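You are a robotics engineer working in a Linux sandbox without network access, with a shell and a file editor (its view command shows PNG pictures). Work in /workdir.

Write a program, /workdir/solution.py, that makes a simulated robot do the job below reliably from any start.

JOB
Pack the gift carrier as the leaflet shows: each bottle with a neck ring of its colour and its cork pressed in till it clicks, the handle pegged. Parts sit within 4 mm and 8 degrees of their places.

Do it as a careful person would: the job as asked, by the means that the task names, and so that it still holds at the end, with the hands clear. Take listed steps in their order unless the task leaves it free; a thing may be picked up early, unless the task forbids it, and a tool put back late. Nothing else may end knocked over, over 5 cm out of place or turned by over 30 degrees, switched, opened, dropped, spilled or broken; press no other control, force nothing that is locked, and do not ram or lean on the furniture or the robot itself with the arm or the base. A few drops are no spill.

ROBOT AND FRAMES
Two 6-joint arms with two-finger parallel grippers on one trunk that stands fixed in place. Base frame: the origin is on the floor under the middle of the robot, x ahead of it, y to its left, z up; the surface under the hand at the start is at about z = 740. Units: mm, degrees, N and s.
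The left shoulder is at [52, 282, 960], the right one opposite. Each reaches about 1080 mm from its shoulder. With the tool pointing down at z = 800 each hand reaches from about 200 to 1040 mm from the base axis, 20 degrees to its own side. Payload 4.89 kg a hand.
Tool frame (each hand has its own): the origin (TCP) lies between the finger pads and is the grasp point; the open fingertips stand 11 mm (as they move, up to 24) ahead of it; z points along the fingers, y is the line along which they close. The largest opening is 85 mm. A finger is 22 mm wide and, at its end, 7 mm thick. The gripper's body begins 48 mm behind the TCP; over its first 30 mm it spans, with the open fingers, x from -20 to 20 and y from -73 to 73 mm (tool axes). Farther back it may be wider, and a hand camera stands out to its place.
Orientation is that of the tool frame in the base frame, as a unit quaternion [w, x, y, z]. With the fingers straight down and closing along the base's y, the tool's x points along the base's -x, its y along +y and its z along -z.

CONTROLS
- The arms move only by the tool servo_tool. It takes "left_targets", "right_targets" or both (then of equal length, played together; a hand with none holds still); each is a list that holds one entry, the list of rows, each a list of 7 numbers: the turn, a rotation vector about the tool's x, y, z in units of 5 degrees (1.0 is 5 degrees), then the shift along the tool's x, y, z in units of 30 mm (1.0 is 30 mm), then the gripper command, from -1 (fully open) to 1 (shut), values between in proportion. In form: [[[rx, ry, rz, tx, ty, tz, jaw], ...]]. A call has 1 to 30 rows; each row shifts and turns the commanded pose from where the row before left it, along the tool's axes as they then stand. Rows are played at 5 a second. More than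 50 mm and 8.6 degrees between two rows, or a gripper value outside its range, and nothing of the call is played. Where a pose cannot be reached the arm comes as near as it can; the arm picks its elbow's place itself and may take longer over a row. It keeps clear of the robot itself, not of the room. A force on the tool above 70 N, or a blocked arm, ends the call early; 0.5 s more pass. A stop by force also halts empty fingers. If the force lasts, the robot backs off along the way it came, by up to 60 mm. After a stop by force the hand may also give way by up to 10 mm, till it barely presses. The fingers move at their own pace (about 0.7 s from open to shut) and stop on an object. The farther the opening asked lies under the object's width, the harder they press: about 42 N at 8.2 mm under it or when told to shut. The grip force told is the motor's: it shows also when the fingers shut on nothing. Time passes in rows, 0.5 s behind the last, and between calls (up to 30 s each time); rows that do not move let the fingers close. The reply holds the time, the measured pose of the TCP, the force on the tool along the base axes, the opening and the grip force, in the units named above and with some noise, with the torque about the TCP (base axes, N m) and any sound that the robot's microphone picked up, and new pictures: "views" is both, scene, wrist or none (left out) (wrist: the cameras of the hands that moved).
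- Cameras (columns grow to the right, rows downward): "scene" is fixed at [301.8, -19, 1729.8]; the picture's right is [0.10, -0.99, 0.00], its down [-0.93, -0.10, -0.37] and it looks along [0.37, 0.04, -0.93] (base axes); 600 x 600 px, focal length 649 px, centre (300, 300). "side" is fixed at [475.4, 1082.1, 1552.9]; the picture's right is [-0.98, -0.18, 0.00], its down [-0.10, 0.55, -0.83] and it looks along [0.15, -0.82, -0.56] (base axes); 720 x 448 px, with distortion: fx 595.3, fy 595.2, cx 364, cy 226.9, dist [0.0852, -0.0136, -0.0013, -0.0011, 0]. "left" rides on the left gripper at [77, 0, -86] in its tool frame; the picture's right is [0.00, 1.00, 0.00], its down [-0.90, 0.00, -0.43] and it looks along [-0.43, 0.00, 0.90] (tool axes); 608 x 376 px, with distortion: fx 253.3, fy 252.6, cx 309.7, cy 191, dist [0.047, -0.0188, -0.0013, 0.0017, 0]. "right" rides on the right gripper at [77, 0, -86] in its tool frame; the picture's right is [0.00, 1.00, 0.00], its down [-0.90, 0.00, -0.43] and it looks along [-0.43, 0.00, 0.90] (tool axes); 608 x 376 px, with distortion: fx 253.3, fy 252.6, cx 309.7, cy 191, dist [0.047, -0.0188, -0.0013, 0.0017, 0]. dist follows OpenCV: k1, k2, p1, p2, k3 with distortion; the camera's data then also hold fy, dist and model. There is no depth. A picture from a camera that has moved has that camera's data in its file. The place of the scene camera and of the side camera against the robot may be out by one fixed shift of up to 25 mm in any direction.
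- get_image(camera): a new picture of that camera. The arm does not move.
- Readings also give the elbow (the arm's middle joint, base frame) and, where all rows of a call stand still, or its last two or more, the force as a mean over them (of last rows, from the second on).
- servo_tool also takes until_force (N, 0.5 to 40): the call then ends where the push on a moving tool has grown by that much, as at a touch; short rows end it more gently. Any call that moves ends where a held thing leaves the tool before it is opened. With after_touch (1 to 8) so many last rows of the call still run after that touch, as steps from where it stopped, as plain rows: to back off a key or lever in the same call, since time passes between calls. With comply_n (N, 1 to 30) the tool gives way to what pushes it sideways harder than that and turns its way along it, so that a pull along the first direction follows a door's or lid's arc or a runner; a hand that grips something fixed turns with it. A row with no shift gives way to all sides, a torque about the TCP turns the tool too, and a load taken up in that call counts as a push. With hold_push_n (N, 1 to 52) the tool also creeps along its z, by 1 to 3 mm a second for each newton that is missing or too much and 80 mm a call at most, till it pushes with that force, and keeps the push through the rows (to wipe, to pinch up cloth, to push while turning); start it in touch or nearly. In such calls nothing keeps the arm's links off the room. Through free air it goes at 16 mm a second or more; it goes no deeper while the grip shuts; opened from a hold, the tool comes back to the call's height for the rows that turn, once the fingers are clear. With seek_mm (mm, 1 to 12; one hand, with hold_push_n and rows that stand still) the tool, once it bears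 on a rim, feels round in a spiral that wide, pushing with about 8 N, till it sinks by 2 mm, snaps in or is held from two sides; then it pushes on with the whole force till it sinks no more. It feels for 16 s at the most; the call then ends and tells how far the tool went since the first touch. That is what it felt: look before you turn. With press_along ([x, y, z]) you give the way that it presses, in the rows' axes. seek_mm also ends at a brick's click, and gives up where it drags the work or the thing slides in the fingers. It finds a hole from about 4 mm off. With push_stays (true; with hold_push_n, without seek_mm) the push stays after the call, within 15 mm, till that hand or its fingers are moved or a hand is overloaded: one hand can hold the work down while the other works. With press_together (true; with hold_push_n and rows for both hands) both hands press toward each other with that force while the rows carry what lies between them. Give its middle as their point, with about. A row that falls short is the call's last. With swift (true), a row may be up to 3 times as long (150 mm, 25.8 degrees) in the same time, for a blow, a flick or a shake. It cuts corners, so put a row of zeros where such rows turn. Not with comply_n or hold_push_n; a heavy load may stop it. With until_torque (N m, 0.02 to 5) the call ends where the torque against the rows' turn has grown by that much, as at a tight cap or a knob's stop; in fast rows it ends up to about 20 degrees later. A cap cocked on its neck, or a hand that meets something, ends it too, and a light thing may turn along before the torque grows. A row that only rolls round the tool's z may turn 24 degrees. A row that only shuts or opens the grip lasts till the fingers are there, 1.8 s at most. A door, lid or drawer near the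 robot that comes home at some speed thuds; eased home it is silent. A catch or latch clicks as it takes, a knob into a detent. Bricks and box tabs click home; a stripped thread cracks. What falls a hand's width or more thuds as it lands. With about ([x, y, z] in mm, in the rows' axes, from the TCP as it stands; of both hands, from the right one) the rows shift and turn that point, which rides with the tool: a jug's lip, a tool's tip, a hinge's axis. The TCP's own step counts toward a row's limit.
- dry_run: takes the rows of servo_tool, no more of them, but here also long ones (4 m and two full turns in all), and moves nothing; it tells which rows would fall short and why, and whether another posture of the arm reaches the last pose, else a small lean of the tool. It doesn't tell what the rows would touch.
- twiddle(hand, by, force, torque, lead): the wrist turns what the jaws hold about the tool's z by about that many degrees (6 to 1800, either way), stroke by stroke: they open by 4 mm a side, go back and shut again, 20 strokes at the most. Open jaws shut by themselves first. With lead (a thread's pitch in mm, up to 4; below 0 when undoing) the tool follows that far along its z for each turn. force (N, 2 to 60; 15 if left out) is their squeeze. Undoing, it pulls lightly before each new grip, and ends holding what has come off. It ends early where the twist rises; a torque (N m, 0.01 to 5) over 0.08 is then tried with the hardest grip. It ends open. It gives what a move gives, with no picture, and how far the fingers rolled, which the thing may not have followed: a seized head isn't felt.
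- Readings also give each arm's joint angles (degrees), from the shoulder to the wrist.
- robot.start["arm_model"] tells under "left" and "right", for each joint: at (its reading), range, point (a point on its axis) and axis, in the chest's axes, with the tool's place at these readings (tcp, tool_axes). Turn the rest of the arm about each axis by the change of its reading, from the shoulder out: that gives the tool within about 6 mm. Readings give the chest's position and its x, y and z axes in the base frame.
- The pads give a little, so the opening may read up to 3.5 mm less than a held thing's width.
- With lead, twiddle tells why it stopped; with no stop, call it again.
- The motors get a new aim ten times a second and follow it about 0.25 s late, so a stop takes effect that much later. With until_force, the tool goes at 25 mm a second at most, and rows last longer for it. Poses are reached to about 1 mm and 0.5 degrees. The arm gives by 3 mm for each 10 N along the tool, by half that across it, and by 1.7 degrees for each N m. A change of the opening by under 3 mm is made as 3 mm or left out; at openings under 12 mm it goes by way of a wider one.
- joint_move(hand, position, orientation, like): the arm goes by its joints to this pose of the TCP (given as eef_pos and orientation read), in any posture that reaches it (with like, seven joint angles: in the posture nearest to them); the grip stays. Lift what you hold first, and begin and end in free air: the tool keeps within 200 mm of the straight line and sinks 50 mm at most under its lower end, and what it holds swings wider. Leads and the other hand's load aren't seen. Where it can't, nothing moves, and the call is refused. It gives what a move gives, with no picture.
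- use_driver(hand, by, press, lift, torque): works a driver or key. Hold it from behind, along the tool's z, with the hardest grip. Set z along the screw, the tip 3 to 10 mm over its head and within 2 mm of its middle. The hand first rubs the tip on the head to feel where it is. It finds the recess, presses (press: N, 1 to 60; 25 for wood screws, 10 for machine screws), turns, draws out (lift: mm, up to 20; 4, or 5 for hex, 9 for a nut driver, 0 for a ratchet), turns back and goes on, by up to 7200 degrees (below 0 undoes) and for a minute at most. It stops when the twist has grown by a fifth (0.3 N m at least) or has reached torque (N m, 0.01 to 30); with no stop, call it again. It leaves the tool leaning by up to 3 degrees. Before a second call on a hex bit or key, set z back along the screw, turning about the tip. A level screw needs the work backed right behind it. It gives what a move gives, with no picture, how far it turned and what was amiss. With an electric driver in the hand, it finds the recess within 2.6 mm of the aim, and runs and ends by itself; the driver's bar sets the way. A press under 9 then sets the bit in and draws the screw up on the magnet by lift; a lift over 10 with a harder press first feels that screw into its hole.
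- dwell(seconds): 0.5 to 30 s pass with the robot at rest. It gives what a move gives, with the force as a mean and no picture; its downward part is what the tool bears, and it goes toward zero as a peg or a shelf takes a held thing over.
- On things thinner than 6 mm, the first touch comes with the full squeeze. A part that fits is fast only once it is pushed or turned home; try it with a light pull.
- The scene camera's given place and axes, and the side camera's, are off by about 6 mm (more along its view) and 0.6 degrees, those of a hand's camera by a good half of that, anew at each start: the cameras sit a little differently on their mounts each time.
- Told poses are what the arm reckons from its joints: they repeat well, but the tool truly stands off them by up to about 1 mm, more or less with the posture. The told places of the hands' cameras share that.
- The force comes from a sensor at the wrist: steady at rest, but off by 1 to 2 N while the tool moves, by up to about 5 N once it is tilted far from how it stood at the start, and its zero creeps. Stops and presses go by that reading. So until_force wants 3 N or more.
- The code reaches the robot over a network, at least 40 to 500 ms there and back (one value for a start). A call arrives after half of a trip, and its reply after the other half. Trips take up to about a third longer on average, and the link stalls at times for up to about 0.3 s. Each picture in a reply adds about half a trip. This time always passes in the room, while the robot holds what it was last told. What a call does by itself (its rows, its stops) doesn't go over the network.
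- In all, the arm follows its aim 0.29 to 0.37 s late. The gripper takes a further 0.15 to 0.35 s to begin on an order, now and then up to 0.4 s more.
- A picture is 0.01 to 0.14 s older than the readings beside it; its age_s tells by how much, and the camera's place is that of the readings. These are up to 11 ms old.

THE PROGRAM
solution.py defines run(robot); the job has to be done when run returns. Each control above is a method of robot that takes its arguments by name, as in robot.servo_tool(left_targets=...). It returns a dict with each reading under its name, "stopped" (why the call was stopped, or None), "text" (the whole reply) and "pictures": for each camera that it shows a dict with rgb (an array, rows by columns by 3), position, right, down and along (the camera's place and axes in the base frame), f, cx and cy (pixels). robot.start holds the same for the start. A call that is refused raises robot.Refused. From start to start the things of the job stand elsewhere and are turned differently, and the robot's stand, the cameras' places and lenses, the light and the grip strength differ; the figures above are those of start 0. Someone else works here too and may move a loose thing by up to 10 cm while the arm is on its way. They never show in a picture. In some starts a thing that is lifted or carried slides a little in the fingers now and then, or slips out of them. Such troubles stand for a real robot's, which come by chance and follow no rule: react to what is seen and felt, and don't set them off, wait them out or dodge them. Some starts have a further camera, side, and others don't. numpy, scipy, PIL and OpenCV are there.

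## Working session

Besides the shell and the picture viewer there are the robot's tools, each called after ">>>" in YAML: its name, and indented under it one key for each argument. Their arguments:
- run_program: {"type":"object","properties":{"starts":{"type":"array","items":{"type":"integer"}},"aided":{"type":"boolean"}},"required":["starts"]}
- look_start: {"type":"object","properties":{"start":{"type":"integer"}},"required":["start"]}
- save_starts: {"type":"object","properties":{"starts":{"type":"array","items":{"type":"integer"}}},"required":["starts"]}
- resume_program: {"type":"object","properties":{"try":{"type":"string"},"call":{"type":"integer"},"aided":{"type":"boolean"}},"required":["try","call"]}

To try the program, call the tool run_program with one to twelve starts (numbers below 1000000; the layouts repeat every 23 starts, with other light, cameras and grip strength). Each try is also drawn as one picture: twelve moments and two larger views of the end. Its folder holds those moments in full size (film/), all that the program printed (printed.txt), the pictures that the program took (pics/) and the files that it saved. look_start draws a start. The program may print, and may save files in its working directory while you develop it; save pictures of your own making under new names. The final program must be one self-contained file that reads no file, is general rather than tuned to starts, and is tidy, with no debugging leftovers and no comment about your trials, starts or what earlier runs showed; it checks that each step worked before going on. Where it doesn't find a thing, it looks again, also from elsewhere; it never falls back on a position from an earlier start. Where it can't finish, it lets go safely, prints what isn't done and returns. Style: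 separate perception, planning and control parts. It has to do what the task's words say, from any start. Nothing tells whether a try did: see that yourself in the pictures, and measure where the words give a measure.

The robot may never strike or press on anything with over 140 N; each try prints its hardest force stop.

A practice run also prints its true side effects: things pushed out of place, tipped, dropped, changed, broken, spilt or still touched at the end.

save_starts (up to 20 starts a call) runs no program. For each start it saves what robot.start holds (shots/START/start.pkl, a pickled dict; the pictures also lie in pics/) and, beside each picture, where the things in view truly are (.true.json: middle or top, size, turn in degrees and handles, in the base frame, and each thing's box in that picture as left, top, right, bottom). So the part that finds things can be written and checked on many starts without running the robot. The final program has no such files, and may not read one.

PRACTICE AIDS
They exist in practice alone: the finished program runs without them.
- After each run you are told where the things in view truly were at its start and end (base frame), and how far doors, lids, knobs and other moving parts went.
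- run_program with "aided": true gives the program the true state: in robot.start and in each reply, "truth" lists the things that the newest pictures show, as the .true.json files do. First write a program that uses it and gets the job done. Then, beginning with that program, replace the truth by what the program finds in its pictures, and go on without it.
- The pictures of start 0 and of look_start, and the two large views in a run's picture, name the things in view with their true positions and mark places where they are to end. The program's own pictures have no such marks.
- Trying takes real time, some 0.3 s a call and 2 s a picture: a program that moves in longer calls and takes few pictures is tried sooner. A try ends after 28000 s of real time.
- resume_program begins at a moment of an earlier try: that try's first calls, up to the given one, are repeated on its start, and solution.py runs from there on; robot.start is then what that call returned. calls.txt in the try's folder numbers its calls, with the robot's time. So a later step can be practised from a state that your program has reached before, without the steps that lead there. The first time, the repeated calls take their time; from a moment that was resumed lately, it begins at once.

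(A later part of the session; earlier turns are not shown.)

View /workdir/v/a.png

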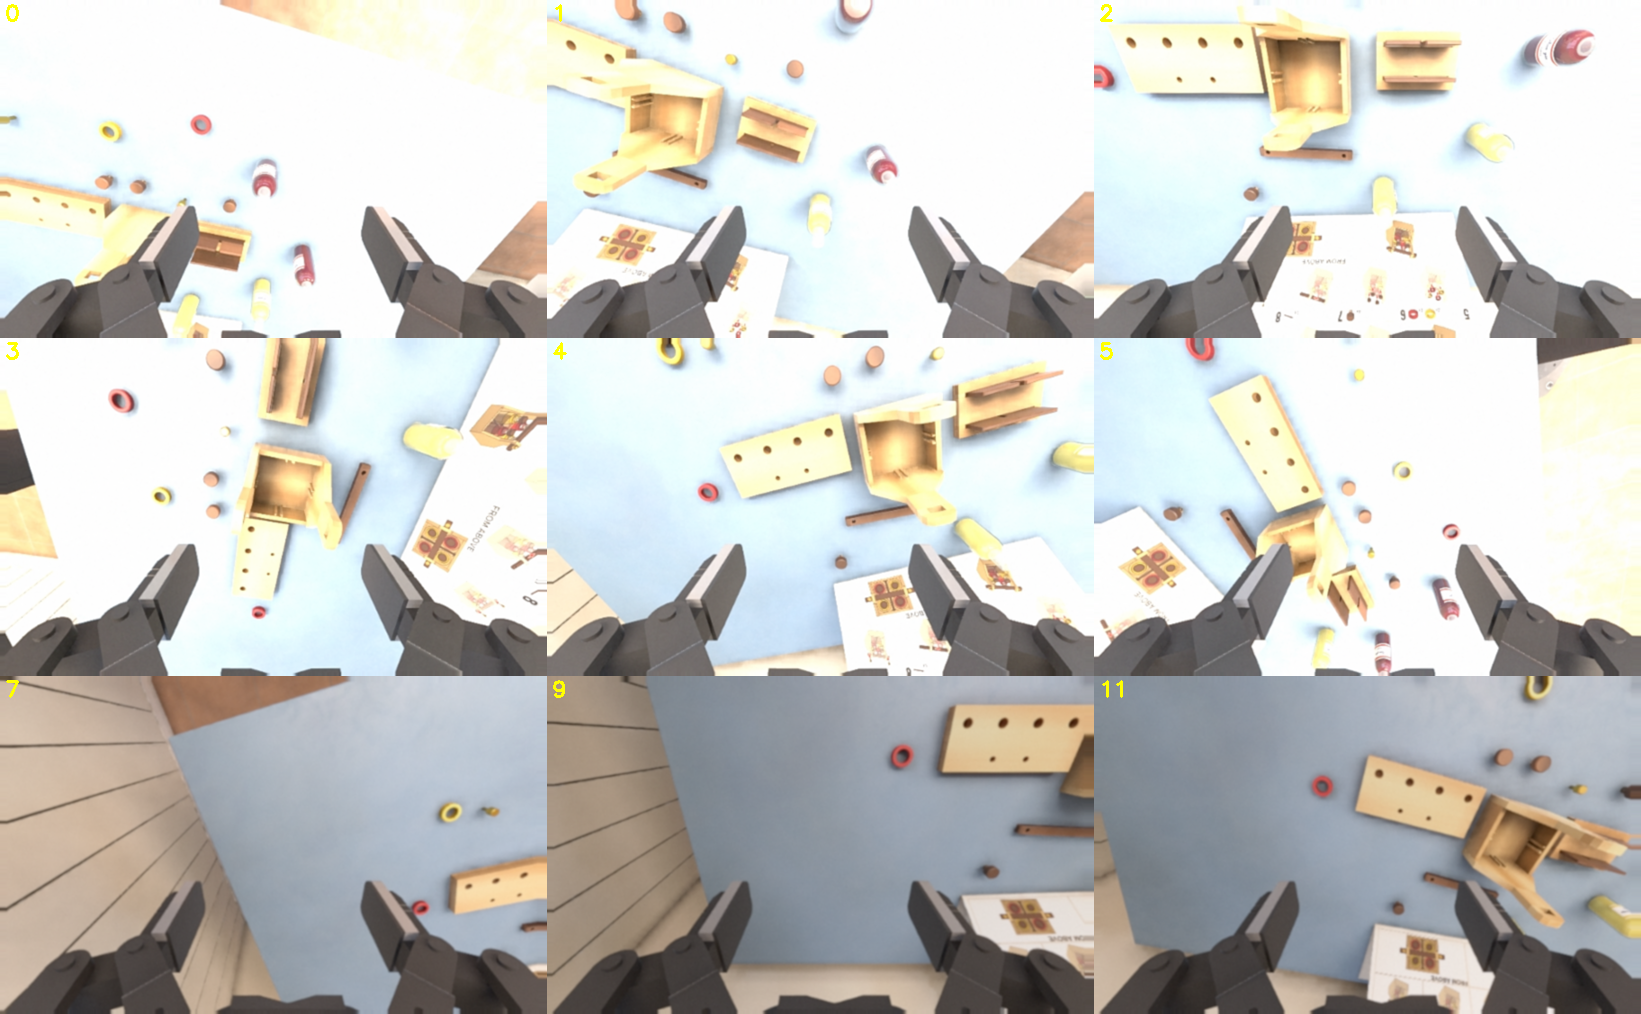

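```bash
cd /workdir && wc -l src/*.py && cat src/a_geometry.py src/b_parts.py
```

```text
   196 src/a_geometry.py
   256 src/b_parts.py
   658 src/c_perception.py
   648 src/d_planning.py
   128 src/e_control.py
   444 src/f_job.py
  2330 total
"""Packs the gift carrier: two dividers, four bottles with rings and corks, the handle and its pegs.

Parts of this file: geometry, part models, perception, planning, control, and the job itself.
Units are mm, degrees and N. A pose is a 4 x 4 matrix; unless said otherwise it is in the base frame.
"""
import itertools
import re
from dataclasses import dataclass
from functools import cached_property, lru_cache

import cv2
import numpy as np
from scipy import ndimage
from scipy.spatial import ConvexHull
from scipy.spatial.transform import Rotation, Slerp

# ======================================================================================
# Geometry
# ======================================================================================

UP = np.array([0.0, 0.0, 1.0])


def pose(position=(0, 0, 0), rotation=None):
    result = np.eye(4)
    result[:3, 3] = position
    if rotation is not None:
        result[:3, :3] = rotation
    return result


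def shift(x=0.0, y=0.0, z=0.0):
    return pose((x, y, z))


def turn(axis, degrees):
    i = "xyz".index(axis)
    j, k = (i + 1) % 3, (i + 2) % 3
    result = np.eye(4)
    result[j, j] = result[k, k] = np.cos(np.radians(degrees))
    result[k, j] = np.sin(np.radians(degrees))
    result[j, k] = -result[k, j]
    return result


def nudge(six):
    """The pose for a shift (three numbers) and a rotation vector in degrees (three more)."""
    return pose(six[:3], cv2.Rodrigues(np.radians(np.asarray(six[3:6], float)))[0])


def inverse(frame):
    return pose(-frame[:3, :3].T @ frame[:3, 3], frame[:3, :3].T)


def apply(frame, points):
    return np.asarray(points, float) @ frame[:3, :3].T + frame[:3, 3]


def moved(frame, offset):
    return pose(frame[:3, 3] + offset, frame[:3, :3])


def rotation_vector(frame):
    return Rotation.from_matrix(frame[:3, :3]).as_rotvec(degrees=True)


def between(a, b, share):
    """The pose that lies this share of the way from a to b."""
    step = inverse(a) @ b
    return a @ nudge(share * np.concatenate([step[:3, 3], rotation_vector(step)]))


def separation(a, b):
    """Distance and angle between two poses."""
    return np.linalg.norm(a[:3, 3] - b[:3, 3]), np.linalg.norm(rotation_vector(inverse(a) @ b))


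def heading(vector):
    return float(np.degrees(np.arctan2(vector[1], vector[0])))


def wrap(degrees):
    return (degrees + 180.0) % 360.0 - 180.0


def unit(vectors):
    vectors = np.asarray(vectors, float)
    return vectors / np.maximum(np.linalg.norm(vectors, axis=-1, keepdims=True), 1e-9)


def circle(radius, z=0.0, count=24):
    angles = np.linspace(0, 2 * np.pi, count, endpoint=False)
    return np.stack([radius * np.cos(angles), radius * np.sin(angles), np.full(count, z)], axis=1)


class Convex:
    """A convex body, given by its corners."""

    def __init__(self, corners):
        self.corners = np.asarray(corners, float)
        planes = np.unique(ConvexHull(self.corners).equations.round(5), axis=0)
        self.normals, self.offsets = planes[:, :3], planes[:, 3]
        self.middle = (self.corners.min(axis=0) + self.corners.max(axis=0)) / 2
        self.radius = np.linalg.norm(self.corners - self.middle, axis=1).max()

    def distance(self, points):
        """Never more than the true distance; below zero inside."""
        return (points @ self.normals.T + self.offsets).max(axis=-1)

    def hides(self, points, eye, margin=-0.35):
        """Which of the points lie behind the body, grown by the margin, as seen from the eye."""
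        at_points = points @ self.normals.T + self.offsets - margin
        rate = (self.normals @ eye + self.offsets - margin) - at_points
        crossing = -at_points / np.where(np.abs(rate) < 1e-9, 1e-9, rate)
        enter = np.where(rate <= -1e-9, crossing, 0.0).max(axis=1)
        leave = np.where(rate > -1e-9, crossing, 1.0).min(axis=1)
        return np.maximum(enter, 0.0) < np.minimum(leave, 1.0)


def box(xs, ys, zs):
    return Convex(list(itertools.product(xs, ys, zs)))


def lathe(profile, count=16):
    return Convex(np.vstack([circle(radius, z, count) for radius, z in profile]))


def samples_along(lines, spacing, end_gap=1.0):
    """Points and directions along polylines, leaving out their corners."""
    points, directions = [np.zeros((0, 3))], [np.zeros((0, 3))]
    for line in lines:
        line = np.asarray(line, float)
        for a, b in zip(line[:-1], line[1:]):
            span = np.linalg.norm(b - a) - 2 * end_gap
            count = max(1, int(round(span / spacing)))
            steps = end_gap + span * (np.arange(count) + 0.5) / count
            points.append(a + steps[:, None] * unit(b - a))
            directions.append(np.tile(unit(b - a), (count, 1)))
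    return np.vstack(points), np.vstack(directions)


def rounded(profile):
    """A profile of (radius, z) from corners (radius, z, rounding); the rounded corners are right angles."""
    corners, result = np.array(profile, float), []
    for index, (*corner, size) in enumerate(corners):
        back, on = (unit(corners[(index + step) % len(corners), :2] - corner) * size for step in (-1, 1))
        for angle in np.radians(np.linspace(0, 90, 5) if size else [0]):
            result.append(corner + back * (1 - np.sin(angle)) + on * (1 - np.cos(angle)))
    return result


def wall_surface(profile, spacing):
    """A wall round the z axis, in bands up its profile (radius, z): their lower rims, middles and outward normals."""
    corners = np.insert(np.array(profile, float), 1, 0, axis=1)
    joints = np.vstack([np.linspace(a, b, int(np.linalg.norm(b - a) / spacing) + 1, endpoint=False)
                        for a, b in zip(corners[:-1], corners[1:])] + [corners[-1:]])
    steps = np.diff(joints, axis=0)
    spins = Rotation.from_euler("z", np.arange(0, 360, 4)[:, None], degrees=True).as_matrix()
    return [np.einsum("sij,pj->psi", spins, vectors)
            for vectors in (joints[:-1], joints[:-1] + steps / 2, np.cross((0, 1, 0), unit(steps)))]


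class Shape:
    """A rigid thing: opaque convex bodies, solids (if more than those is in the way), and visible edges.

    lines are straight edges; rims (radius, z) and walls (profiles of radius, z) lie round the z axis.
    The walls of a thing of glass show only from the side.
    """

    def __init__(self, bodies, lines=(), rims=(), walls=(), solids=None, spacing=3.0, glass=False):
        self.bodies, self.solids, self.glass = bodies, solids or bodies, glass
        self.corners = np.vstack([body.corners for body in self.solids])
        self.middle = (self.corners.min(axis=0) + self.corners.max(axis=0)) / 2
        self.radius = np.linalg.norm(self.corners - self.middle, axis=1).max()
        self.walls = [wall_surface(profile, spacing) for profile in walls]
        self.points, self.directions = samples_along(lines, spacing)
        for radius, z in rims:
            points = circle(radius, z, max(12, int(2 * np.pi * radius / spacing)))
            self.points = np.vstack([self.points, points])
            self.directions = np.vstack([self.directions, unit(np.cross(UP, points))])

    def hides(self, points, eye, margin=-0.35):
        return np.any([body.hides(points, eye, margin) for body in self.bodies], axis=0)

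    def edges(self, eye):
        """The edge points, and their directions, that can be seen from the eye."""
        points, directions = [self.points], [self.directions]
        for rims, middles, normals in () if self.glass and unit(eye - self.middle)[2] > 0.75 else self.walls:
            facing = ((eye - middles) * normals).sum(axis=2) > 0
            flank, brow = facing != np.roll(facing, 1, axis=1), np.zeros_like(facing)
            brow[1:, ::2] = (facing[1:] != facing[:-1])[:, ::2]
            points += [middles[flank], rims[brow]]
            directions += [unit(np.cross(normals[flank], eye - middles[flank])), unit(np.cross(UP, rims[brow]))]
        points, directions = np.vstack(points), np.vstack(directions)
        seen = ~self.hides(points, eye)
        return points[seen], directions[seen]


# ======================================================================================
# Part models
# ======================================================================================

TABLE = 740.0
DOWN = pose(rotation=np.diag([-1.0, 1.0, -1.0]))
PAD_LENGTH, PAD_HALF_WIDTH, PAD_THICKNESS = 37.5, 11.0, 6.6
CARRIER_FLOOR, CELL, RACK_TOP, BOARD_TOP = 8.0, 25.25, 17.5, 21.0
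SIDES = (-1, 1)


@dataclass(eq=False)
class Hold:
    """Where fingers can take a thing: they close along its y axis onto the points (x, z) of contact, width apart."""
    width: float
    contact: np.ndarray
    steepest: int = 60


@dataclass(eq=False)
class Kind:
    """A kind of thing. Its origin is the middle of its underside, as it sits in the finished carrier.

    tilts are the angles at which it can rest on the table: about its y axis if it is round, else about its x axis.
    """
    name: str
    shape: Shape
    colours: tuple
    holds: tuple = ()
    tilts: tuple = (0,)
    is_round: bool = False

    @property
    def is_small(self):
        return self.shape.radius < 30

    @cached_property
    def rests(self):
        """Its pose at each of the tilts, on a level plane through the origin and with its middle over that."""
        frames = [turn("y" if self.is_round else "x", tilt) @ shift(z=-self.shape.middle[2]) for tilt in self.tilts]
        return [shift(z=-apply(frame, self.shape.corners)[:, 2].min()) @ frame for frame in frames]

    @cached_property
    def symmetries(self):
        return np.array([turn("z", yaw) for yaw in range(0, 360, 15 if self.is_round else 180)])

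    def yaws(self, rest, step):
        """The headings at which it looks different when it rests like this."""
        if abs(rest[2, 2]) < 0.9:
            return np.arange(0.0, 360.0, step)
        return [0.0] if self.is_round else np.arange(-90.0, 90.0, step)


def rectangle(half_x, half_y, z):
    return [(i * half_x, j * half_y, z) for i, j in ((1, 1), (-1, 1), (-1, -1), (1, -1), (1, 1))]


def hole(x, y, z, radius):
    points = circle(radius, z, 10) + (x, y, 0)
    return np.vstack([points, points[:1]])


def grid(xs, zs):
    return np.array(list(itertools.product(xs, zs)), float)


def carrier_shape():
    """The handle runs along x, through the slots in the ears of the two gables."""
    half = [(55, 0), (55, 56), (18, 112), (18, 165), (15, 172), (8, 176)]
    outline = half + [(-y, z) for y, z in reversed(half)]
    bodies, lines = [box((-48, 48), (-48, 48), (0, CARRIER_FLOOR))], []
    for side in SIDES:
        faces = (48 * side, 58 * side)
        bodies += [Convex([(x, k * y, z) for x in faces for k in SIDES for y, z in part])
                   for part in (half[:3], half[3:])]
        bodies += [box(faces, (-18, 18), (110, 152.2)), box((-49, 49), (48 * side, 55 * side), (0, 49.7))]
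        bodies += [box(faces, (8.5 * k, 18 * k), (150, 166)) for k in SIDES]
        lines += [[(faces[0], y, z) for y, z in outline[1:-1]], [(faces[1], y, z) for y, z in outline]]
        lines += [[(x, y, z) for y, z in ((-8.5, 152.2), (8.5, 152.2), (8.5, 165), (-8.5, 165), (-8.5, 152.2))]
                  for x in faces]
        lines += [[(-48, y * side, 49.7), (48, y * side, 49.7)] for y in (48, 55)]
    return Shape(bodies, lines)


def divider_shape(slot_up):
    mouth, closed = (52, 0) if slot_up else (0, 52)
    outline = [(-2.8, 26), (-2.8, mouth), (-47.5, mouth), (-47.5, closed),
               (47.5, closed), (47.5, mouth), (2.8, mouth), (2.8, 26), (-2.8, 26)]
    bodies = [box((2.8 * side, 47.5 * side), (-2.5, 2.5), (0, 52)) for side in SIDES]
    lines = [[(x, 2.5 * side, z) for x, z in outline] for side in SIDES]
    lines += [[(x, -2.5, z), (x, 2.5, z)] for x, z in outline[1:7]]
    return Shape(bodies + [box((-4, 4), (-2.5, 2.5), (26, closed))], lines, spacing=2.0)


def bar_shape():
    corners = [(x * i, y * j, 6 + z * k) for x, y, z in ((73, 8, 6), (81, 6.5, 4.5))
               for i in SIDES for j in SIDES for k in SIDES]
    lines = [[(-73, 8 * j, 6 + 6 * k), (73, 8 * j, 6 + 6 * k)] for j in SIDES for k in SIDES]
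    lines += [[(81 * i, 6.5 * j, 6 + 4.5 * k) for j, k in ((1, 1), (-1, 1), (-1, -1), (1, -1), (1, 1))]
              for i in SIDES]
    return Shape([Convex(corners)], lines + [hole(66 * i, 0, 12, 3.5) for i in SIDES], spacing=2.0)


def ring_shape():
    profile = rounded([(13, 0, 0), (16, 0, 2), (16, 12, 2), (10.3, 12, 1), (10.3, 0, 1), (13, 0, 0)])
    rims = [circle(radius, z, 16) for radius, z in profile[1:-1:2]]
    bodies = [Convex([rim[j] for rim in rims for j in (i - 1, i)]) for i in range(16)]
    return Shape(bodies, walls=[profile], spacing=2.0)


def stopper_shape(shank, tip, neck, head, top, edge):
    """A head of that radius between the heights neck and top, on a shank that tapers to its tip."""
    stem = [(tip - 0.5, 0), (tip, 0), (shank, 4), (shank, neck)]
    cap = rounded([(head - 2.5, neck, 0), (head, neck, edge), (head, top, edge), (head - 2.5, top, 0)])
    return Shape([lathe(stem + [(shank, neck + 1)]), lathe(cap[::2])], walls=[stem, cap], spacing=1.5)


def bottle_shape():
    """The drink inside and the rim of the mouth show; the rest of the glass hardly does."""
    drink = [(19.4, 5), (19.4, 68), (19.1, 73), (18.2, 77.5), (16.5, 81.5), (14, 85)]
    glass = [lathe([(21, 0), (21, 76), (16.5, 86), (9, 91)]), lathe([(9, 89), (9, 120)])]
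    return Shape([lathe(drink)], rims=[(9.2, 90.4), (8.9, 120), (6, 120)], solids=glass, spacing=2.0, glass=True,
                 walls=[[(16, 5)] + drink, [(9, 92), (9, 119)]])


def slab_shape(half_x, half_y, top, marks=()):
    lines = [rectangle(half_x, half_y, z) for z in (0, top)]
    return Shape([box((-half_x, half_x), (-half_y, half_y), (0, top))], lines + list(marks))


def leaflet_shape():
    """A sheet that leans back along x, on a prop."""
    face = [(152, -211, 263), (0, -211, 3), (0, 211, 3), (152, 211, 263)]
    return Shape([Convex(face + [(150, 211 * side, 0) for side in SIDES])], [face], spacing=8.0)


CORK_HOLES = [(x, -22.25) for x in (-75, -25, 25, 75)]
PEG_HOLES = [(x, 25.5) for x in (-25, 25)]
BOARD_MARKS = [hole(x, y, BOARD_TOP, 6.5) for x, y in CORK_HOLES] + [hole(x, y, BOARD_TOP, 3.7) for x, y in PEG_HOLES]
DIVIDER_HOLDS = (Hold(5, grid([x for x in range(-47, 48) if abs(x) > 2], np.arange(0.5, 52))),)


def axis_points(low, high):
    return grid([0], np.arange(low + 0.5, high))


LEAFLET = Kind("leaflet", leaflet_shape(), ("paper",))
CARRIER = Kind("carrier", carrier_shape(), ("light wood",))
BOARD = Kind("board", slab_shape(97.5, 44, BOARD_TOP, BOARD_MARKS), ("light wood",))
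RACK = Kind("rack", slab_shape(58, 38, RACK_TOP), ("wood",))
LOWER_DIVIDER = Kind("slot-up divider", divider_shape(True), ("dark wood",), DIVIDER_HOLDS, (0, 90))
UPPER_DIVIDER = Kind("slot-down divider", divider_shape(False), ("dark wood",), DIVIDER_HOLDS, (0, 90))
DIVIDERS = (LOWER_DIVIDER, UPPER_DIVIDER)
BOTTLE = Kind("bottle", bottle_shape(), ("red", "yellow"),
              (Hold(18, axis_points(94, 120)), Hold(42, axis_points(30, 62), 120)), (0, 90), is_round=True)
RING = Kind("ring", ring_shape(), ("red", "yellow"), (Hold(32, axis_points(0, 12)),), (0, 90), is_round=True)
CORK = Kind("cork", stopper_shape(5.8, 4.5, 14, 12, 26, 2.1), ("dark wood",), (Hold(24, axis_points(14, 26), 150),),
            (0, 64, 90, 180), is_round=True)
BAR = Kind("handle bar", bar_shape(), ("dark wood",), (Hold(16, grid(np.arange(-72.5, 73), np.arange(0.5, 12))),))
PEG = Kind("peg", stopper_shape(3, 1.6, 15, 7, 27.3, 2.0), ("brass",), (Hold(14, axis_points(15, 27), 150),),
           (0, 72, 90, 180), is_round=True)
BAR_THICKNESS, BAR_ON_ITS_SIDE = 12, shift(z=8) @ turn("x", 90) @ shift(z=-6)
RACK_SEATS = [shift(0, 22 * side, 6) for side in SIDES]
SPARE_SEATS = {LOWER_DIVIDER: RACK_SEATS, UPPER_DIVIDER: RACK_SEATS,
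               CORK: [shift(x, y, BOARD_TOP - 14) for x, y in CORK_HOLES],
               PEG: [shift(x, y, BOARD_TOP - 15) for x, y in PEG_HOLES]}


def finger_tip(width):
    """How far the fingertips stand ahead of the TCP at this opening."""
    return np.sqrt(57.5 ** 2 - (width / 2 - 5.7) ** 2) - 33.0


@lru_cache(maxsize=None)
def gripper_shape(width):
    """The fingers with their links and the palm, in the tool frame; the lines are the edges of the pads."""
    tip, inner, outer = finger_tip(width), width / 2, width / 2 + PAD_THICKNESS
    heel, front = tip - PAD_LENGTH, PAD_HALF_WIDTH
    elbow = np.array([62 + 0.15 * width, -61 - 0.27 * width])
    plates = [(front, [(inner, tip), (outer, tip), (inner, heel), (outer, heel)]),
              (9, [(outer, tip - 5), (inner + 12.5, tip - 7), (inner + 12.5, heel - 4), (outer, heel - 4)]),
              (19.5, [(inner, heel), (inner + 13, heel), (4, -75), (22, -85)]),
              (14, [(inner + 12, heel), (inner + 30, heel - 4), elbow, elbow - (2, 10), (40, -95), (25, -70)])]
    bodies = [Convex([(k * x, side * y, z) for k in SIDES for y, z in outline])
              for x, outline in plates for side in SIDES]
    bodies.append(Convex([(k * 20, side * y, z) for k in SIDES for side in SIDES
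                          for y, z in ((18, -48), (42, -80), (42, -104))]))
    lines = [[(front, inner + 1.5, tip - 3), (front, inner + 1.5, heel + 1.5)],
             [(front, outer, tip - 1), (front, outer, heel + 1.5)],
             [(front, inner + 1.5, heel), (front, outer, heel)],
             [(8, inner, tip + 0.1), (-8, inner, tip + 0.1)],
             [(-front, inner + 0.1, tip - 4), (-front, inner + 0.1, heel + 1.5)]]
    return Shape(bodies, [np.array(line) * (1, side, 1) for line in lines for side in SIDES], spacing=1.0)


HAND_FITTINGS = [box((-57, -30), (-17, 17), (-121, -83)), box((63, 102), (-15, 15), (-118, -83)),
                 Convex([(x, 14 * side, z) for side in SIDES
                         for x, z in ((36, -118), (36, -132), (72, -100), (78, -115))]),
                 lathe([(38, -102), (38, -150)]), lathe([(48, -150), (48, -200)])]


@dataclass(eq=False)
class Thing:
    """A thing in the scene. Its seat is its pose on its holder (a thing or a hand), else in the base frame.

    seat_below is a holder and a seat on it, into which it may have fallen when it slipped out of the fingers.
    width is its width between the fingers that took it last; tries counts the attempts to leave it since.
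    A cork is secured once it has clicked, the bar once it is centred.
    """
    kind: Kind
    colour: str
    seat: np.ndarray = None
    holder: object = None
    last_pose: np.ndarray = None
    seat_below: tuple = None
    width: float = 0.0
    tries: int = 0
    is_secured: bool = False

    @property
    def is_found(self):
        return self.seat is not None and (not isinstance(self.holder, Thing) or self.holder.is_found)

    @property
    def is_packed(self):
        return isinstance(self.holder, Thing) and (self.holder.kind is CARRIER or self.holder.is_packed)

    @property
    def is_home(self):
        return self.is_packed and (self.is_secured or self.kind not in (CORK, BAR))

    @property
    def is_bar_on_its_side(self):
        return self.kind is BAR and abs(self.pose[2, 1]) > 0.9

    @property
    def pose(self):
        return self.seat if self.holder is None else self.holder.pose @ self.seat

    @property
    def middle(self):
        return apply(self.pose, self.kind.shape.middle)

    def put(self, frame, holder=None):
        self.holder = holder
        self.seat = frame if holder is None else inverse(holder.pose) @ frame

    def turn_as_before(self):
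        """Of the poses in which it looks alike, takes the one that is nearest to its last."""
        if self.last_pose is not None and self.kind is not BOARD and not self.kind.is_round:
            self.put(min(self.pose @ self.kind.symmetries, key=lambda frame: separation(self.last_pose, frame)[1]))

    def __str__(self):
        return f"{self.colour} {self.kind.name}" if len(self.kind.colours) > 1 else self.kind.name
```

```bash
cd /workdir && sed -n 1,420p src/c_perception.py
```

```text
# ======================================================================================
# Perception
# ======================================================================================

CAMERA_MOUNT = shift(77, 0, -86) @ turn("y", -25.5) @ turn("z", 90)

# Least warmth (log red over blue, against the table's) and range of hue (0 yellow to 1 red).
COLOURS = {"yellow": (0.5, -0.3, 0.34), "brass": (0.5, 0.05, 0.48), "light wood": (0.5, 0.27, 0.56),
           "dark wood": (0.36, 0.42, 0.76), "wood": (0.4, 0.27, 0.76), "red": (0.28, 0.72, 1.8),
           "paper": (0.17, -0.2, 1.0)}

# How far a pose may be off before it is fitted: shifts along and turns about x, y and z.
AT_REST = (1.5, 1.5, 0.3, 0.05, 0.05, 1.5)
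ON_TABLE = (8, 8, 0.3, 0.05, 0.05, 8)
ON_TABLE_WIDE = (22, 22, 0.3, 0.05, 0.05, 16)
FALLEN = (4, 1.5, 1.5, 0.3, 0.3, 0.5)
BESIDE_RAILS = (0.8, 18, 0.3, 3, 0.1, 8)
HELD = (0.6, 0.3, 0.3, 0.15, 0.3, 0.15)
SLID = (7, 0.3, 8, 0.15, 8, 0.15)
HELD_FROM_ASIDE = (2, 0.3, 2, 0.15, 0.7, 0.15)
SLID_FROM_ASIDE = (12, 0.3, 20, 0.15, 18, 0.15)
PLAY = {BOTTLE: (2, 2, 0.15, 0.2, 0.2, 0.1), RING: (2.5, 2.5, 0.5, 0.3, 0.3, 0.1), BAR: (8, 0.4, 0.3, 0.1, 0.1, 0.2)}
LEAST_PLAY = (0.8, 0.8, 0.3, 0.3, 0.1, 0.3)


class Camera:
    """A hand camera: its lens, and its true place on the tool as far as it is known."""

    def __init__(self, picture):
        self.mount = CAMERA_MOUNT
        self.focal = np.array([picture["f"], picture.get("fy", picture["f"])], float)
        self.centre = np.array([picture["cx"], picture["cy"]], float) - 0.5
        self.size = picture["rgb"].shape[1::-1]
        matrix = np.array([[self.focal[0], 0, self.centre[0]], [0, self.focal[1], self.centre[1]], [0, 0, 1]])
        distortion = np.array(picture.get("dist", np.zeros(5)), float)
        self.maps = cv2.initUndistortRectifyMap(matrix, distortion, None, matrix, self.size, cv2.CV_32FC1)
        self.outside = np.any([(m < 1) | (m > size - 2) for m, size in zip(self.maps, self.size)], axis=0)

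    def pixels(self, points):
        return points[..., :2] / np.maximum(points[..., 2:], 1.0) * self.focal + self.centre

    def silhouette(self, bodies, frame):
        """The pixels that these bodies cover when they have this pose in the camera's frame."""
        mask = np.zeros(self.size[::-1], np.uint8)
        for body in bodies:
            corners = apply(frame, body.corners)
            front, back = corners[corners[:, 2] > 15], corners[corners[:, 2] <= 15]
            if len(front):
                way = back[None] - front[:, None]
                cuts = front[:, None] + way * (15 - front[:, None, 2:]) / way[..., 2:]
                outline = np.round(4 * self.pixels(np.vstack([front, cuts.reshape(-1, 3)]))).astype(np.int32)
                cv2.fillConvexPoly(mask, cv2.convexHull(outline), 1, shift=2)
        return mask > 0


def grown(mask, pixels):
    disc = cv2.getStructuringElement(cv2.MORPH_ELLIPSE, (2 * pixels + 1, 2 * pixels + 1))
    return cv2.dilate(mask.astype(np.uint8), disc) > 0


class View:
    """One picture of a hand camera, freed of distortion, with the tool's pose and opening."""

    def __init__(self, camera, rgb, tool, width):
        self.camera, self.tool, self.gripper = camera, tool, gripper_shape(round(min(width, 86.0), 1))
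        straight = cv2.remap(rgb.astype(np.float32), *camera.maps, cv2.INTER_CUBIC, borderMode=cv2.BORDER_REPLICATE)
        self.image = cv2.GaussianBlur(straight, (0, 0), 0.7).clip(0)
        self.last_evidence = {}

    @property
    def pose(self):
        return self.tool @ self.camera.mount

    def project(self, points):
        return self.camera.pixels(apply(inverse(self.pose), points))

    def silhouette(self, things):
        masks = [self.camera.silhouette(thing.kind.shape.bodies, inverse(self.pose) @ thing.pose) for thing in things]
        return np.any(masks, axis=0) if masks else np.zeros_like(self.camera.outside)

    @cached_property
    def blind(self):
        fingers = self.camera.silhouette(self.gripper.bodies, inverse(self.camera.mount))
        return grown(fingers, 4) | self.camera.outside

    def free(self, things):
        """The pixels that neither the fingers nor these things take up."""
        return ~(self.blind | grown(self.silhouette(things), 2))

    @cached_property
    def tones(self):
        """Warmth, hue and brightness of each pixel, measured against the table, which is the coolest large thing."""
        logs = np.log(self.image + 8)
        warmth = logs[..., 0] - logs[..., 2]
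        table = ~self.blind & (warmth < np.percentile(warmth[~self.blind], 10) + 0.2)
        logs = logs - np.median(logs[table], axis=0)
        warmth = logs[..., 0] - logs[..., 2]
        return warmth, (logs[..., 0] - logs[..., 1]) / np.maximum(warmth, 0.1), logs[..., 1]

    def evidence(self, colour):
        """Per pixel: 1 where it has this colour, -1 where it is bare table, a little below 0 elsewhere."""
        if colour not in self.last_evidence:
            warmth, hue, brightness = self.tones
            least, low, high = COLOURS[colour]
            match = np.clip((warmth - least) / 0.16 + 0.5, 0, 1) * (hue > low) * (hue < high)
            if colour == "paper":
                match = match * (brightness > -0.5) * (warmth < 0.75)
            bare = np.clip((0.28 - warmth) / 0.12, 0, 1)
            self.last_evidence = {colour: (match - (1 - match) * (0.3 + 0.7 * bare)).astype(np.float32)}
        return self.last_evidence[colour]

    def in_line(self, thing, others):
        """Those of the others that lie near the line of sight to the thing, before or behind it."""
        eye = self.pose[:3, 3]
        sight = unit(thing.middle - eye)
        return [other for other in others if other is not thing and np.linalg.norm(np.cross(other.middle - eye, sight))
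                < other.kind.shape.radius + thing.kind.shape.radius + 8]

    def edges(self, thing, others):
        """The edge points of the thing that nothing hides, with their directions and their share of all."""
        frame, eye = thing.pose, self.pose[:3, 3]
        points, directions = thing.kind.shape.edges(apply(inverse(frame), eye))
        points, directions = apply(frame, points), directions @ frame[:3, :3].T
        pixels = self.project(points)
        seen = np.all((pixels > 6) & (pixels < np.array(self.camera.size) - 7), axis=1)
        blockers = [(other.kind.shape, other.pose, -0.35) for other in self.in_line(thing, others)]
        for shape, place, margin in [(self.gripper, self.tool, 1.0)] + blockers:
            local = inverse(place)
            seen[seen] = ~shape.hides(apply(local, points[seen]), apply(local, eye), margin)
        return points[seen], directions[seen], seen.sum() / max(len(seen), 1)

    @cached_property
    def gradients(self):
        return [cv2.Sobel(self.image, -1, *order) / 8 for order in ((1, 0), (0, 1))]

    def contrast(self, pixels, along):
        """From 0 to 1: how clear an edge that runs along these directions the picture has at these pixels."""
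        right, down = (cv2.remap(gradient, pixels.astype(np.float32), None, cv2.INTER_LINEAR)
                       for gradient in self.gradients)
        across, lengthwise = (np.linalg.norm(right * x[:, None] + down * y[:, None], axis=-1)
                              for x, y in ((-along[:, 1], along[:, 0]), along.T))
        strength = (across - lengthwise).clip(0)
        return strength / (strength + 8)

    def match(self, points, directions, reach):
        """For edge points in the camera's frame: the nearest edge in the picture, its normal and its weight."""
        start = self.camera.pixels(points)
        along = self.camera.pixels(points + 0.5 * directions) - start
        long_enough, along = np.linalg.norm(along, axis=1) > 0.04, unit(along)
        normals = along[:, ::-1] * (-1, 1)
        steps = np.arange(-reach - 1, reach + 1.01, 0.25)
        profile = 0
        for beside in (-1, 0, 1):
            spots = ((start + beside * along)[:, None] + steps[:, None] * normals[:, None]).astype(np.float32)
            profile = profile + cv2.remap(self.image, spots, None, cv2.INTER_CUBIC, borderMode=cv2.BORDER_REPLICATE) / 3
        slope = np.linalg.norm(profile[:, 4:] - profile[:, :-4], axis=2)
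        before, here, after, steps = slope[:, :-4], slope[:, 2:-2], slope[:, 4:], steps[4:-4]
        peaks = here * ((here >= slope[:, 1:-3]) & (here > slope[:, 3:-1]) & (here > 4))
        best = np.arange(len(points)), np.argmax(np.sqrt(peaks) * np.exp(-0.5 * (steps / reach) ** 2), axis=1)
        bend = np.minimum(before[best] - 2 * here[best] + after[best], -1e-6)
        offsets = steps[best[1]] + np.clip(0.25 * (before[best] - after[best]) / bend, -0.3, 0.3)
        return start + offsets[:, None] * normals, normals, np.minimum(peaks[best] / 16, 1) * long_enough


# ---- Fitting models to the edges in pictures ----

@dataclass
class Sighting:
    """Edge points seen in a view. place(values) is their frame in the camera's; it depends on these unknowns."""
    view: View
    points: np.ndarray
    directions: np.ndarray
    place: object
    unknowns: list

    def match(self, values, reach):
        frame = self.place(values)
        self.targets, self.normals, self.weights = self.view.match(
            apply(frame, self.points), self.directions @ frame[:3, :3].T, reach)

    def pixels(self, values):
        return self.view.camera.pixels(apply(self.place(values), self.points))

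    def errors(self, values):
        return ((self.pixels(values) - self.targets) * self.normals).sum(axis=1)

    def contrast(self, changes):
        """The contrast summed over the edge points, for each of these changes of their frame."""
        frame, camera, every = self.place(np.zeros(6)), self.view.camera, len(self.points) // 120 + 1
        points, frames = self.points[::every], (frame @ changes).astype(np.float32)
        steps = camera.pixels(apply(frame, points + self.directions[::every])) - camera.pixels(apply(frame, points))
        pixels = camera.pixels(points.astype(np.float32) @ frames[:, :3, :3].swapaxes(1, 2) + frames[:, None, :3, 3])
        lengths = every * np.linalg.norm(steps, axis=1)
        return self.view.contrast(pixels, unit(steps).astype(np.float32)) @ lengths, lengths.sum()


def support(sightings, values):
    """How well the edge points lie on edges of the pictures, from 0 to 1."""
    shares = [np.zeros(3)]
    for sighting in sightings:
        sighting.match(values, 2.0)
        shares.append(sighting.weights * np.exp(-(sighting.errors(values) / 0.8) ** 2))
    return float(np.concatenate(shares).mean())


def adjust(sightings, sigmas, reaches, start=None):
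    """Robust least squares over the unknowns; the edges are sought anew within each of the reaches (pixels)."""
    sigmas = np.asarray(sigmas, float)
    values = np.zeros(len(sigmas)) if start is None else np.array(start, float)
    for reach in reaches:
        slopes = []
        for sighting in sightings:
            sighting.match(values, reach)
            errors = sighting.errors(values)
            trials = values + 0.01 * np.eye(len(values))[sighting.unknowns]
            slopes.append(np.stack([(sighting.errors(trial) - errors) / 0.01 for trial in trials], axis=1))
        for _ in range(3):
            normal, gradient = np.diag(sigmas ** -2), values / sigmas ** 2
            for sighting, slope in zip(sightings, slopes):
                errors = sighting.errors(values)
                weights = sighting.weights / (1 + (3 * errors / reach) ** 2) ** 2
                normal[np.ix_(sighting.unknowns, sighting.unknowns)] += slope.T @ (slope * weights[:, None])
                gradient[sighting.unknowns] += slope.T @ (weights * errors)
            values = values - np.linalg.solve(normal, gradient)
    return values


def scan(sightings, sigmas):
    """Tries a grid of shifts and turns within the sigmas. Returns the one that lays the points best on edges."""
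    rates = np.max([[np.linalg.norm(sighting.pixels(trial) - sighting.pixels(0 * trial), axis=1).mean()
                     for trial in np.eye(6)] for sighting in sightings], axis=0) + 1e-3
    step = 0.7
    while np.prod(2 * (sigmas * rates // step) + 1) > 5000:
        step *= 1.1
    trials = np.array(list(itertools.product(*[np.arange(-count, count + 1) for count in sigmas * rates // step])))
    trials *= step / rates
    changes = np.tile(np.eye(4), (len(trials), 1, 1))
    changes[:, :3, :3], changes[:, :3, 3] = Rotation.from_rotvec(trials[:, 3:], degrees=True).as_matrix(), trials[:, :3]
    contrasts, lengths = zip(*[sighting.contrast(changes) for sighting in sightings])
    return trials[np.argmax(sum(contrasts) / sum(lengths) - 0.02 * ((trials / sigmas) ** 2).sum(axis=1))]


def fit(group, views, others, sigmas, axes=None):
    """Moves the first thing of a group, which holds the others, onto its edges. Returns the support."""
    thing = group[0]
    pivot = pose(thing.middle) if axes is None else axes
    sightings, unknowns = [], list(range(6))
    for view, member in itertools.product(views, group):
        points, directions, _ = view.edges(member, others + group)
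        if len(points) >= 4:
            sightings.append(Sighting(view, apply(inverse(pivot), points), directions @ pivot[:3, :3],
                                      lambda values, seen=inverse(view.pose) @ pivot: seen @ nudge(values), unknowns))
    if not sightings:
        return 0.0
    values = adjust(sightings, sigmas, (2, 1.5, 1.5), scan(sightings, np.array(sigmas)))
    thing.put(pivot @ nudge(values) @ inverse(pivot) @ thing.pose, thing.holder)
    return support(sightings, values)


def finger_sighting(view, first):
    """The edges of the pads, for the six unknowns of the camera's mount from this one on."""
    shape, mount = view.gripper, view.camera.mount
    return Sighting(view, shape.points, shape.directions,
                    lambda values: inverse(mount @ nudge(values[first:first + 6])), list(range(first, first + 6)))


def seat_camera(views):
    """Finds roughly where a camera sits on its tool, from the fingers in its pictures."""
    sightings = [finger_sighting(view, 0) for view in views]
    starts = itertools.product(range(-8, 9, 2), range(-8, 9, 2), range(-12, 13, 4), [0], [0], [0])
    results = [adjust(sightings, (6, 6, 9, 0.01, 0.01, 0.01), (4, 2), start) for start in starts]
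    camera = views[0].camera
    camera.mount = camera.mount @ nudge(max(results, key=lambda values: support(sightings, values)))


def calibrate(views, marks, things):
    """Refines the cameras' mounts and the poses of the marks, which are things on the table, all together."""
    cameras = list(dict.fromkeys(view.camera for view in views))
    sigmas = [1.5, 1.5, 1.5, 0.5, 0.5, 0.5] * len(cameras) + list(ON_TABLE) * len(marks)
    sightings = []
    for view in views:
        own, jitter = 6 * cameras.index(view.camera), len(sigmas)
        sigmas += [0.4, 0.4, 0.4, 0.04, 0.04, 0.04]
        sightings.append(finger_sighting(view, own))
        for index, mark in enumerate(marks, len(cameras)):
            points, directions, _ = view.edges(mark, things)
            blocks = [slice(first, first + 6) for first in (own, jitter, 6 * index)]

            def place(values, eye=view.pose, middle=pose(mark.middle), blocks=blocks):
                return inverse(eye @ nudge(values[blocks[0]] + values[blocks[1]])) @ middle @ nudge(values[blocks[2]])

            if len(points) >= 20:
                unknowns = [i for block in blocks for i in range(block.start, block.stop)]
                sightings.append(Sighting(view, points - mark.middle, directions, place, unknowns))
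    values = adjust(sightings, sigmas, (4, 3, 2, 1.5, 1.5)).reshape(-1, 6)
    for camera, change in zip(cameras, values):
        camera.mount = camera.mount @ nudge(change)
    for mark, change in zip(marks, values[len(cameras):]):
        mark.put(pose(mark.middle) @ nudge(change) @ pose(-mark.middle) @ mark.pose)


# ---- Finding things by colour and outline ----

def coloured_bodies(kind):
    """The bodies that show the kind's colour: the shank of a cork does not."""
    return kind.shape.bodies[1:] if kind is CORK else kind.shape.bodies


def end_for_end(kind, frame):
    """The pose turned by half a turn on the table, about the middle of what shows the kind's colour."""
    corners = np.vstack([body.corners for body in coloured_bodies(kind)])
    middle = pose(apply(frame, (corners.min(axis=0) + corners.max(axis=0)) / 2))
    return middle @ turn("z", 180) @ inverse(middle) @ frame


def cross_sections(group, cell):
    """Level cuts through a group that stands at the origin, as (height, picture with rows along y)."""
    placed = [(body, member.pose) for member in group for body in coloured_bodies(member.kind)]
    corners = np.vstack([apply(frame, body.corners) for body, frame in placed])
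    half = int(np.hypot(corners[:, 0], corners[:, 1]).max() / cell) + 6
    xs, ys = np.meshgrid(*[cell * np.arange(-half, half + 1)] * 2)
    low, high = corners[:, 2].min(), corners[:, 2].max()
    for share in (0.1, 0.9) if high - low < 15 else (0.05, 0.25, 0.55, 0.85):
        points = np.stack([xs, ys, np.full(xs.shape, low + share * (high - low))], axis=-1)
        distance = np.min([body.distance(apply(inverse(frame), points)) for body, frame in placed], axis=0)
        yield points[0, 0, 2], np.clip(0.5 - distance / cell, 0, 1).astype(np.float32)


def level_grid(xs, ys, z):
    return np.stack(np.broadcast_arrays(*np.meshgrid(xs, ys), z), axis=-1)


def table_grid(cell):
    """Points at table height over all the area that the hands can work in, in rows along y."""
    return level_grid(np.arange(150, 1250, cell), np.arange(-750, 750, cell), TABLE)


def fused(views, pictures, masks, points):
    """What the pictures, one for each view, show at these points on average; only where the masks allow."""
    total = sum(cv2.remap(np.dstack([picture * mask, mask]).astype(np.float32),
                          view.project(points).astype(np.float32), None, cv2.INTER_LINEAR)
                for view, picture, mask in zip(views, pictures, masks))
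    return total[..., 0] / (total[..., 1] + 0.3)


def table_top(views):
    """The room over the table, as a body: the hull of the largest bare patch."""
    points = table_grid(5.0)
    bare = fused(views, [view.tones[0] < 0.15 for view in views], [~view.blind for view in views], points) > 0.4
    labels = ndimage.label(ndimage.binary_opening(bare, iterations=2))[0]
    patch = points[labels == 1 + np.argmax(np.bincount(labels[bare], minlength=2)[1:])]
    outline = patch[ConvexHull(patch[:, :2]).vertices]
    return Convex(np.vstack([outline - 500 * UP, outline + 500 * UP]))


def likely_poses(group, views, known, table, count):
    """The poses on the table at which the group's cross sections match the colours seen best."""
    thing, rest = group[0], group[0].pose
    radius = thing.kind.shape.radius
    cell = 2.0 if thing.kind.is_small else 2.5 if radius < 150 else 6.0
    points, layers = table_grid(cell), []
    pictures, masks = [view.evidence(thing.colour) for view in views], [view.free(known) for view in views]
    for height, section in cross_sections(group, cell):
        band = cv2.dilate(section, cv2.getStructuringElement(cv2.MORPH_ELLIPSE, (9, 9))) - section
        layers.append((fused(views, pictures, masks, points + height * UP),
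                       section / section.sum() - 0.5 * band / band.sum()))
    best, best_yaw = np.full(points.shape[:2], -np.inf), np.zeros(points.shape[:2])
    for yaw in thing.kind.yaws(rest, np.clip(300 / radius, 4, 20)):
        score = 0
        for seen, kernel in layers:
            spin = cv2.getRotationMatrix2D(((len(kernel) - 1) / 2,) * 2, -yaw, 1)
            score = score + cv2.filter2D(seen, -1, cv2.warpAffine(kernel, spin, kernel.shape),
                                         borderType=cv2.BORDER_CONSTANT) / len(layers)
        best_yaw[score > best] = yaw
        best = np.maximum(best, score)
    peaks = (best == ndimage.maximum_filter(best, int(radius / cell) | 1)) & (best > 0.1)
    peaks[peaks] = table.distance(points[peaks]) < -15 - radius / 4
    order = np.argsort(-best[peaks])[:count]
    return [pose(point) @ turn("z", yaw) @ rest for point, yaw in zip(points[peaks][order], best_yaw[peaks][order])]


def agreement(group, views, others):
    """How well the group's outline fits its colour in the pictures (0 to 1), and in how many it shows."""
    total, seen = 0.0, 0.0
    for view in views:
        inside = np.any([view.camera.silhouette(coloured_bodies(member.kind), inverse(view.pose) @ member.pose)
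                         for member in group], axis=0)
        if inside.any():
            free = view.free([other for other in view.in_line(group[0], others) if other not in group])
            band = grown(inside, 5) & ~grown(view.silhouette(group), 1) & free
            evidence = view.evidence(group[0].colour)
            share = (inside & free).sum() / inside.sum()
            if share > 0.2 and band.any():
                total += share * ((evidence[inside & free].mean() + 1) / 2 - evidence[band].clip(0).mean())
                seen += share
    return total / max(seen, 1e-6), seen


@dataclass
class Finding:
    """A fitted pose: the support that its edges have, how well its colour agrees, and in how many views it shows."""
    pose: np.ndarray
    edges: float
    colour: float
    seen: float

    @property
    def merit(self):
        return self.colour + 0.6 * self.edges if self.seen else 1.7 * self.edges


# ---- The scene ----

INVENTORY = [(LEAFLET, 1), (CARRIER, 1), (BOARD, 1), (RACK, 1), (BOTTLE, 2), (BAR, 1), (RING, 2), (CORK, 4), (PEG, 2)]
LEAST_AGREEMENT, LEAST_SUPPORT, SURE_MERIT = 0.42, 0.42, 1.0
LEAST_GAIN, SURE_GAIN, LEAST_ODDNESS = 0.15, 0.3, 0.35
```

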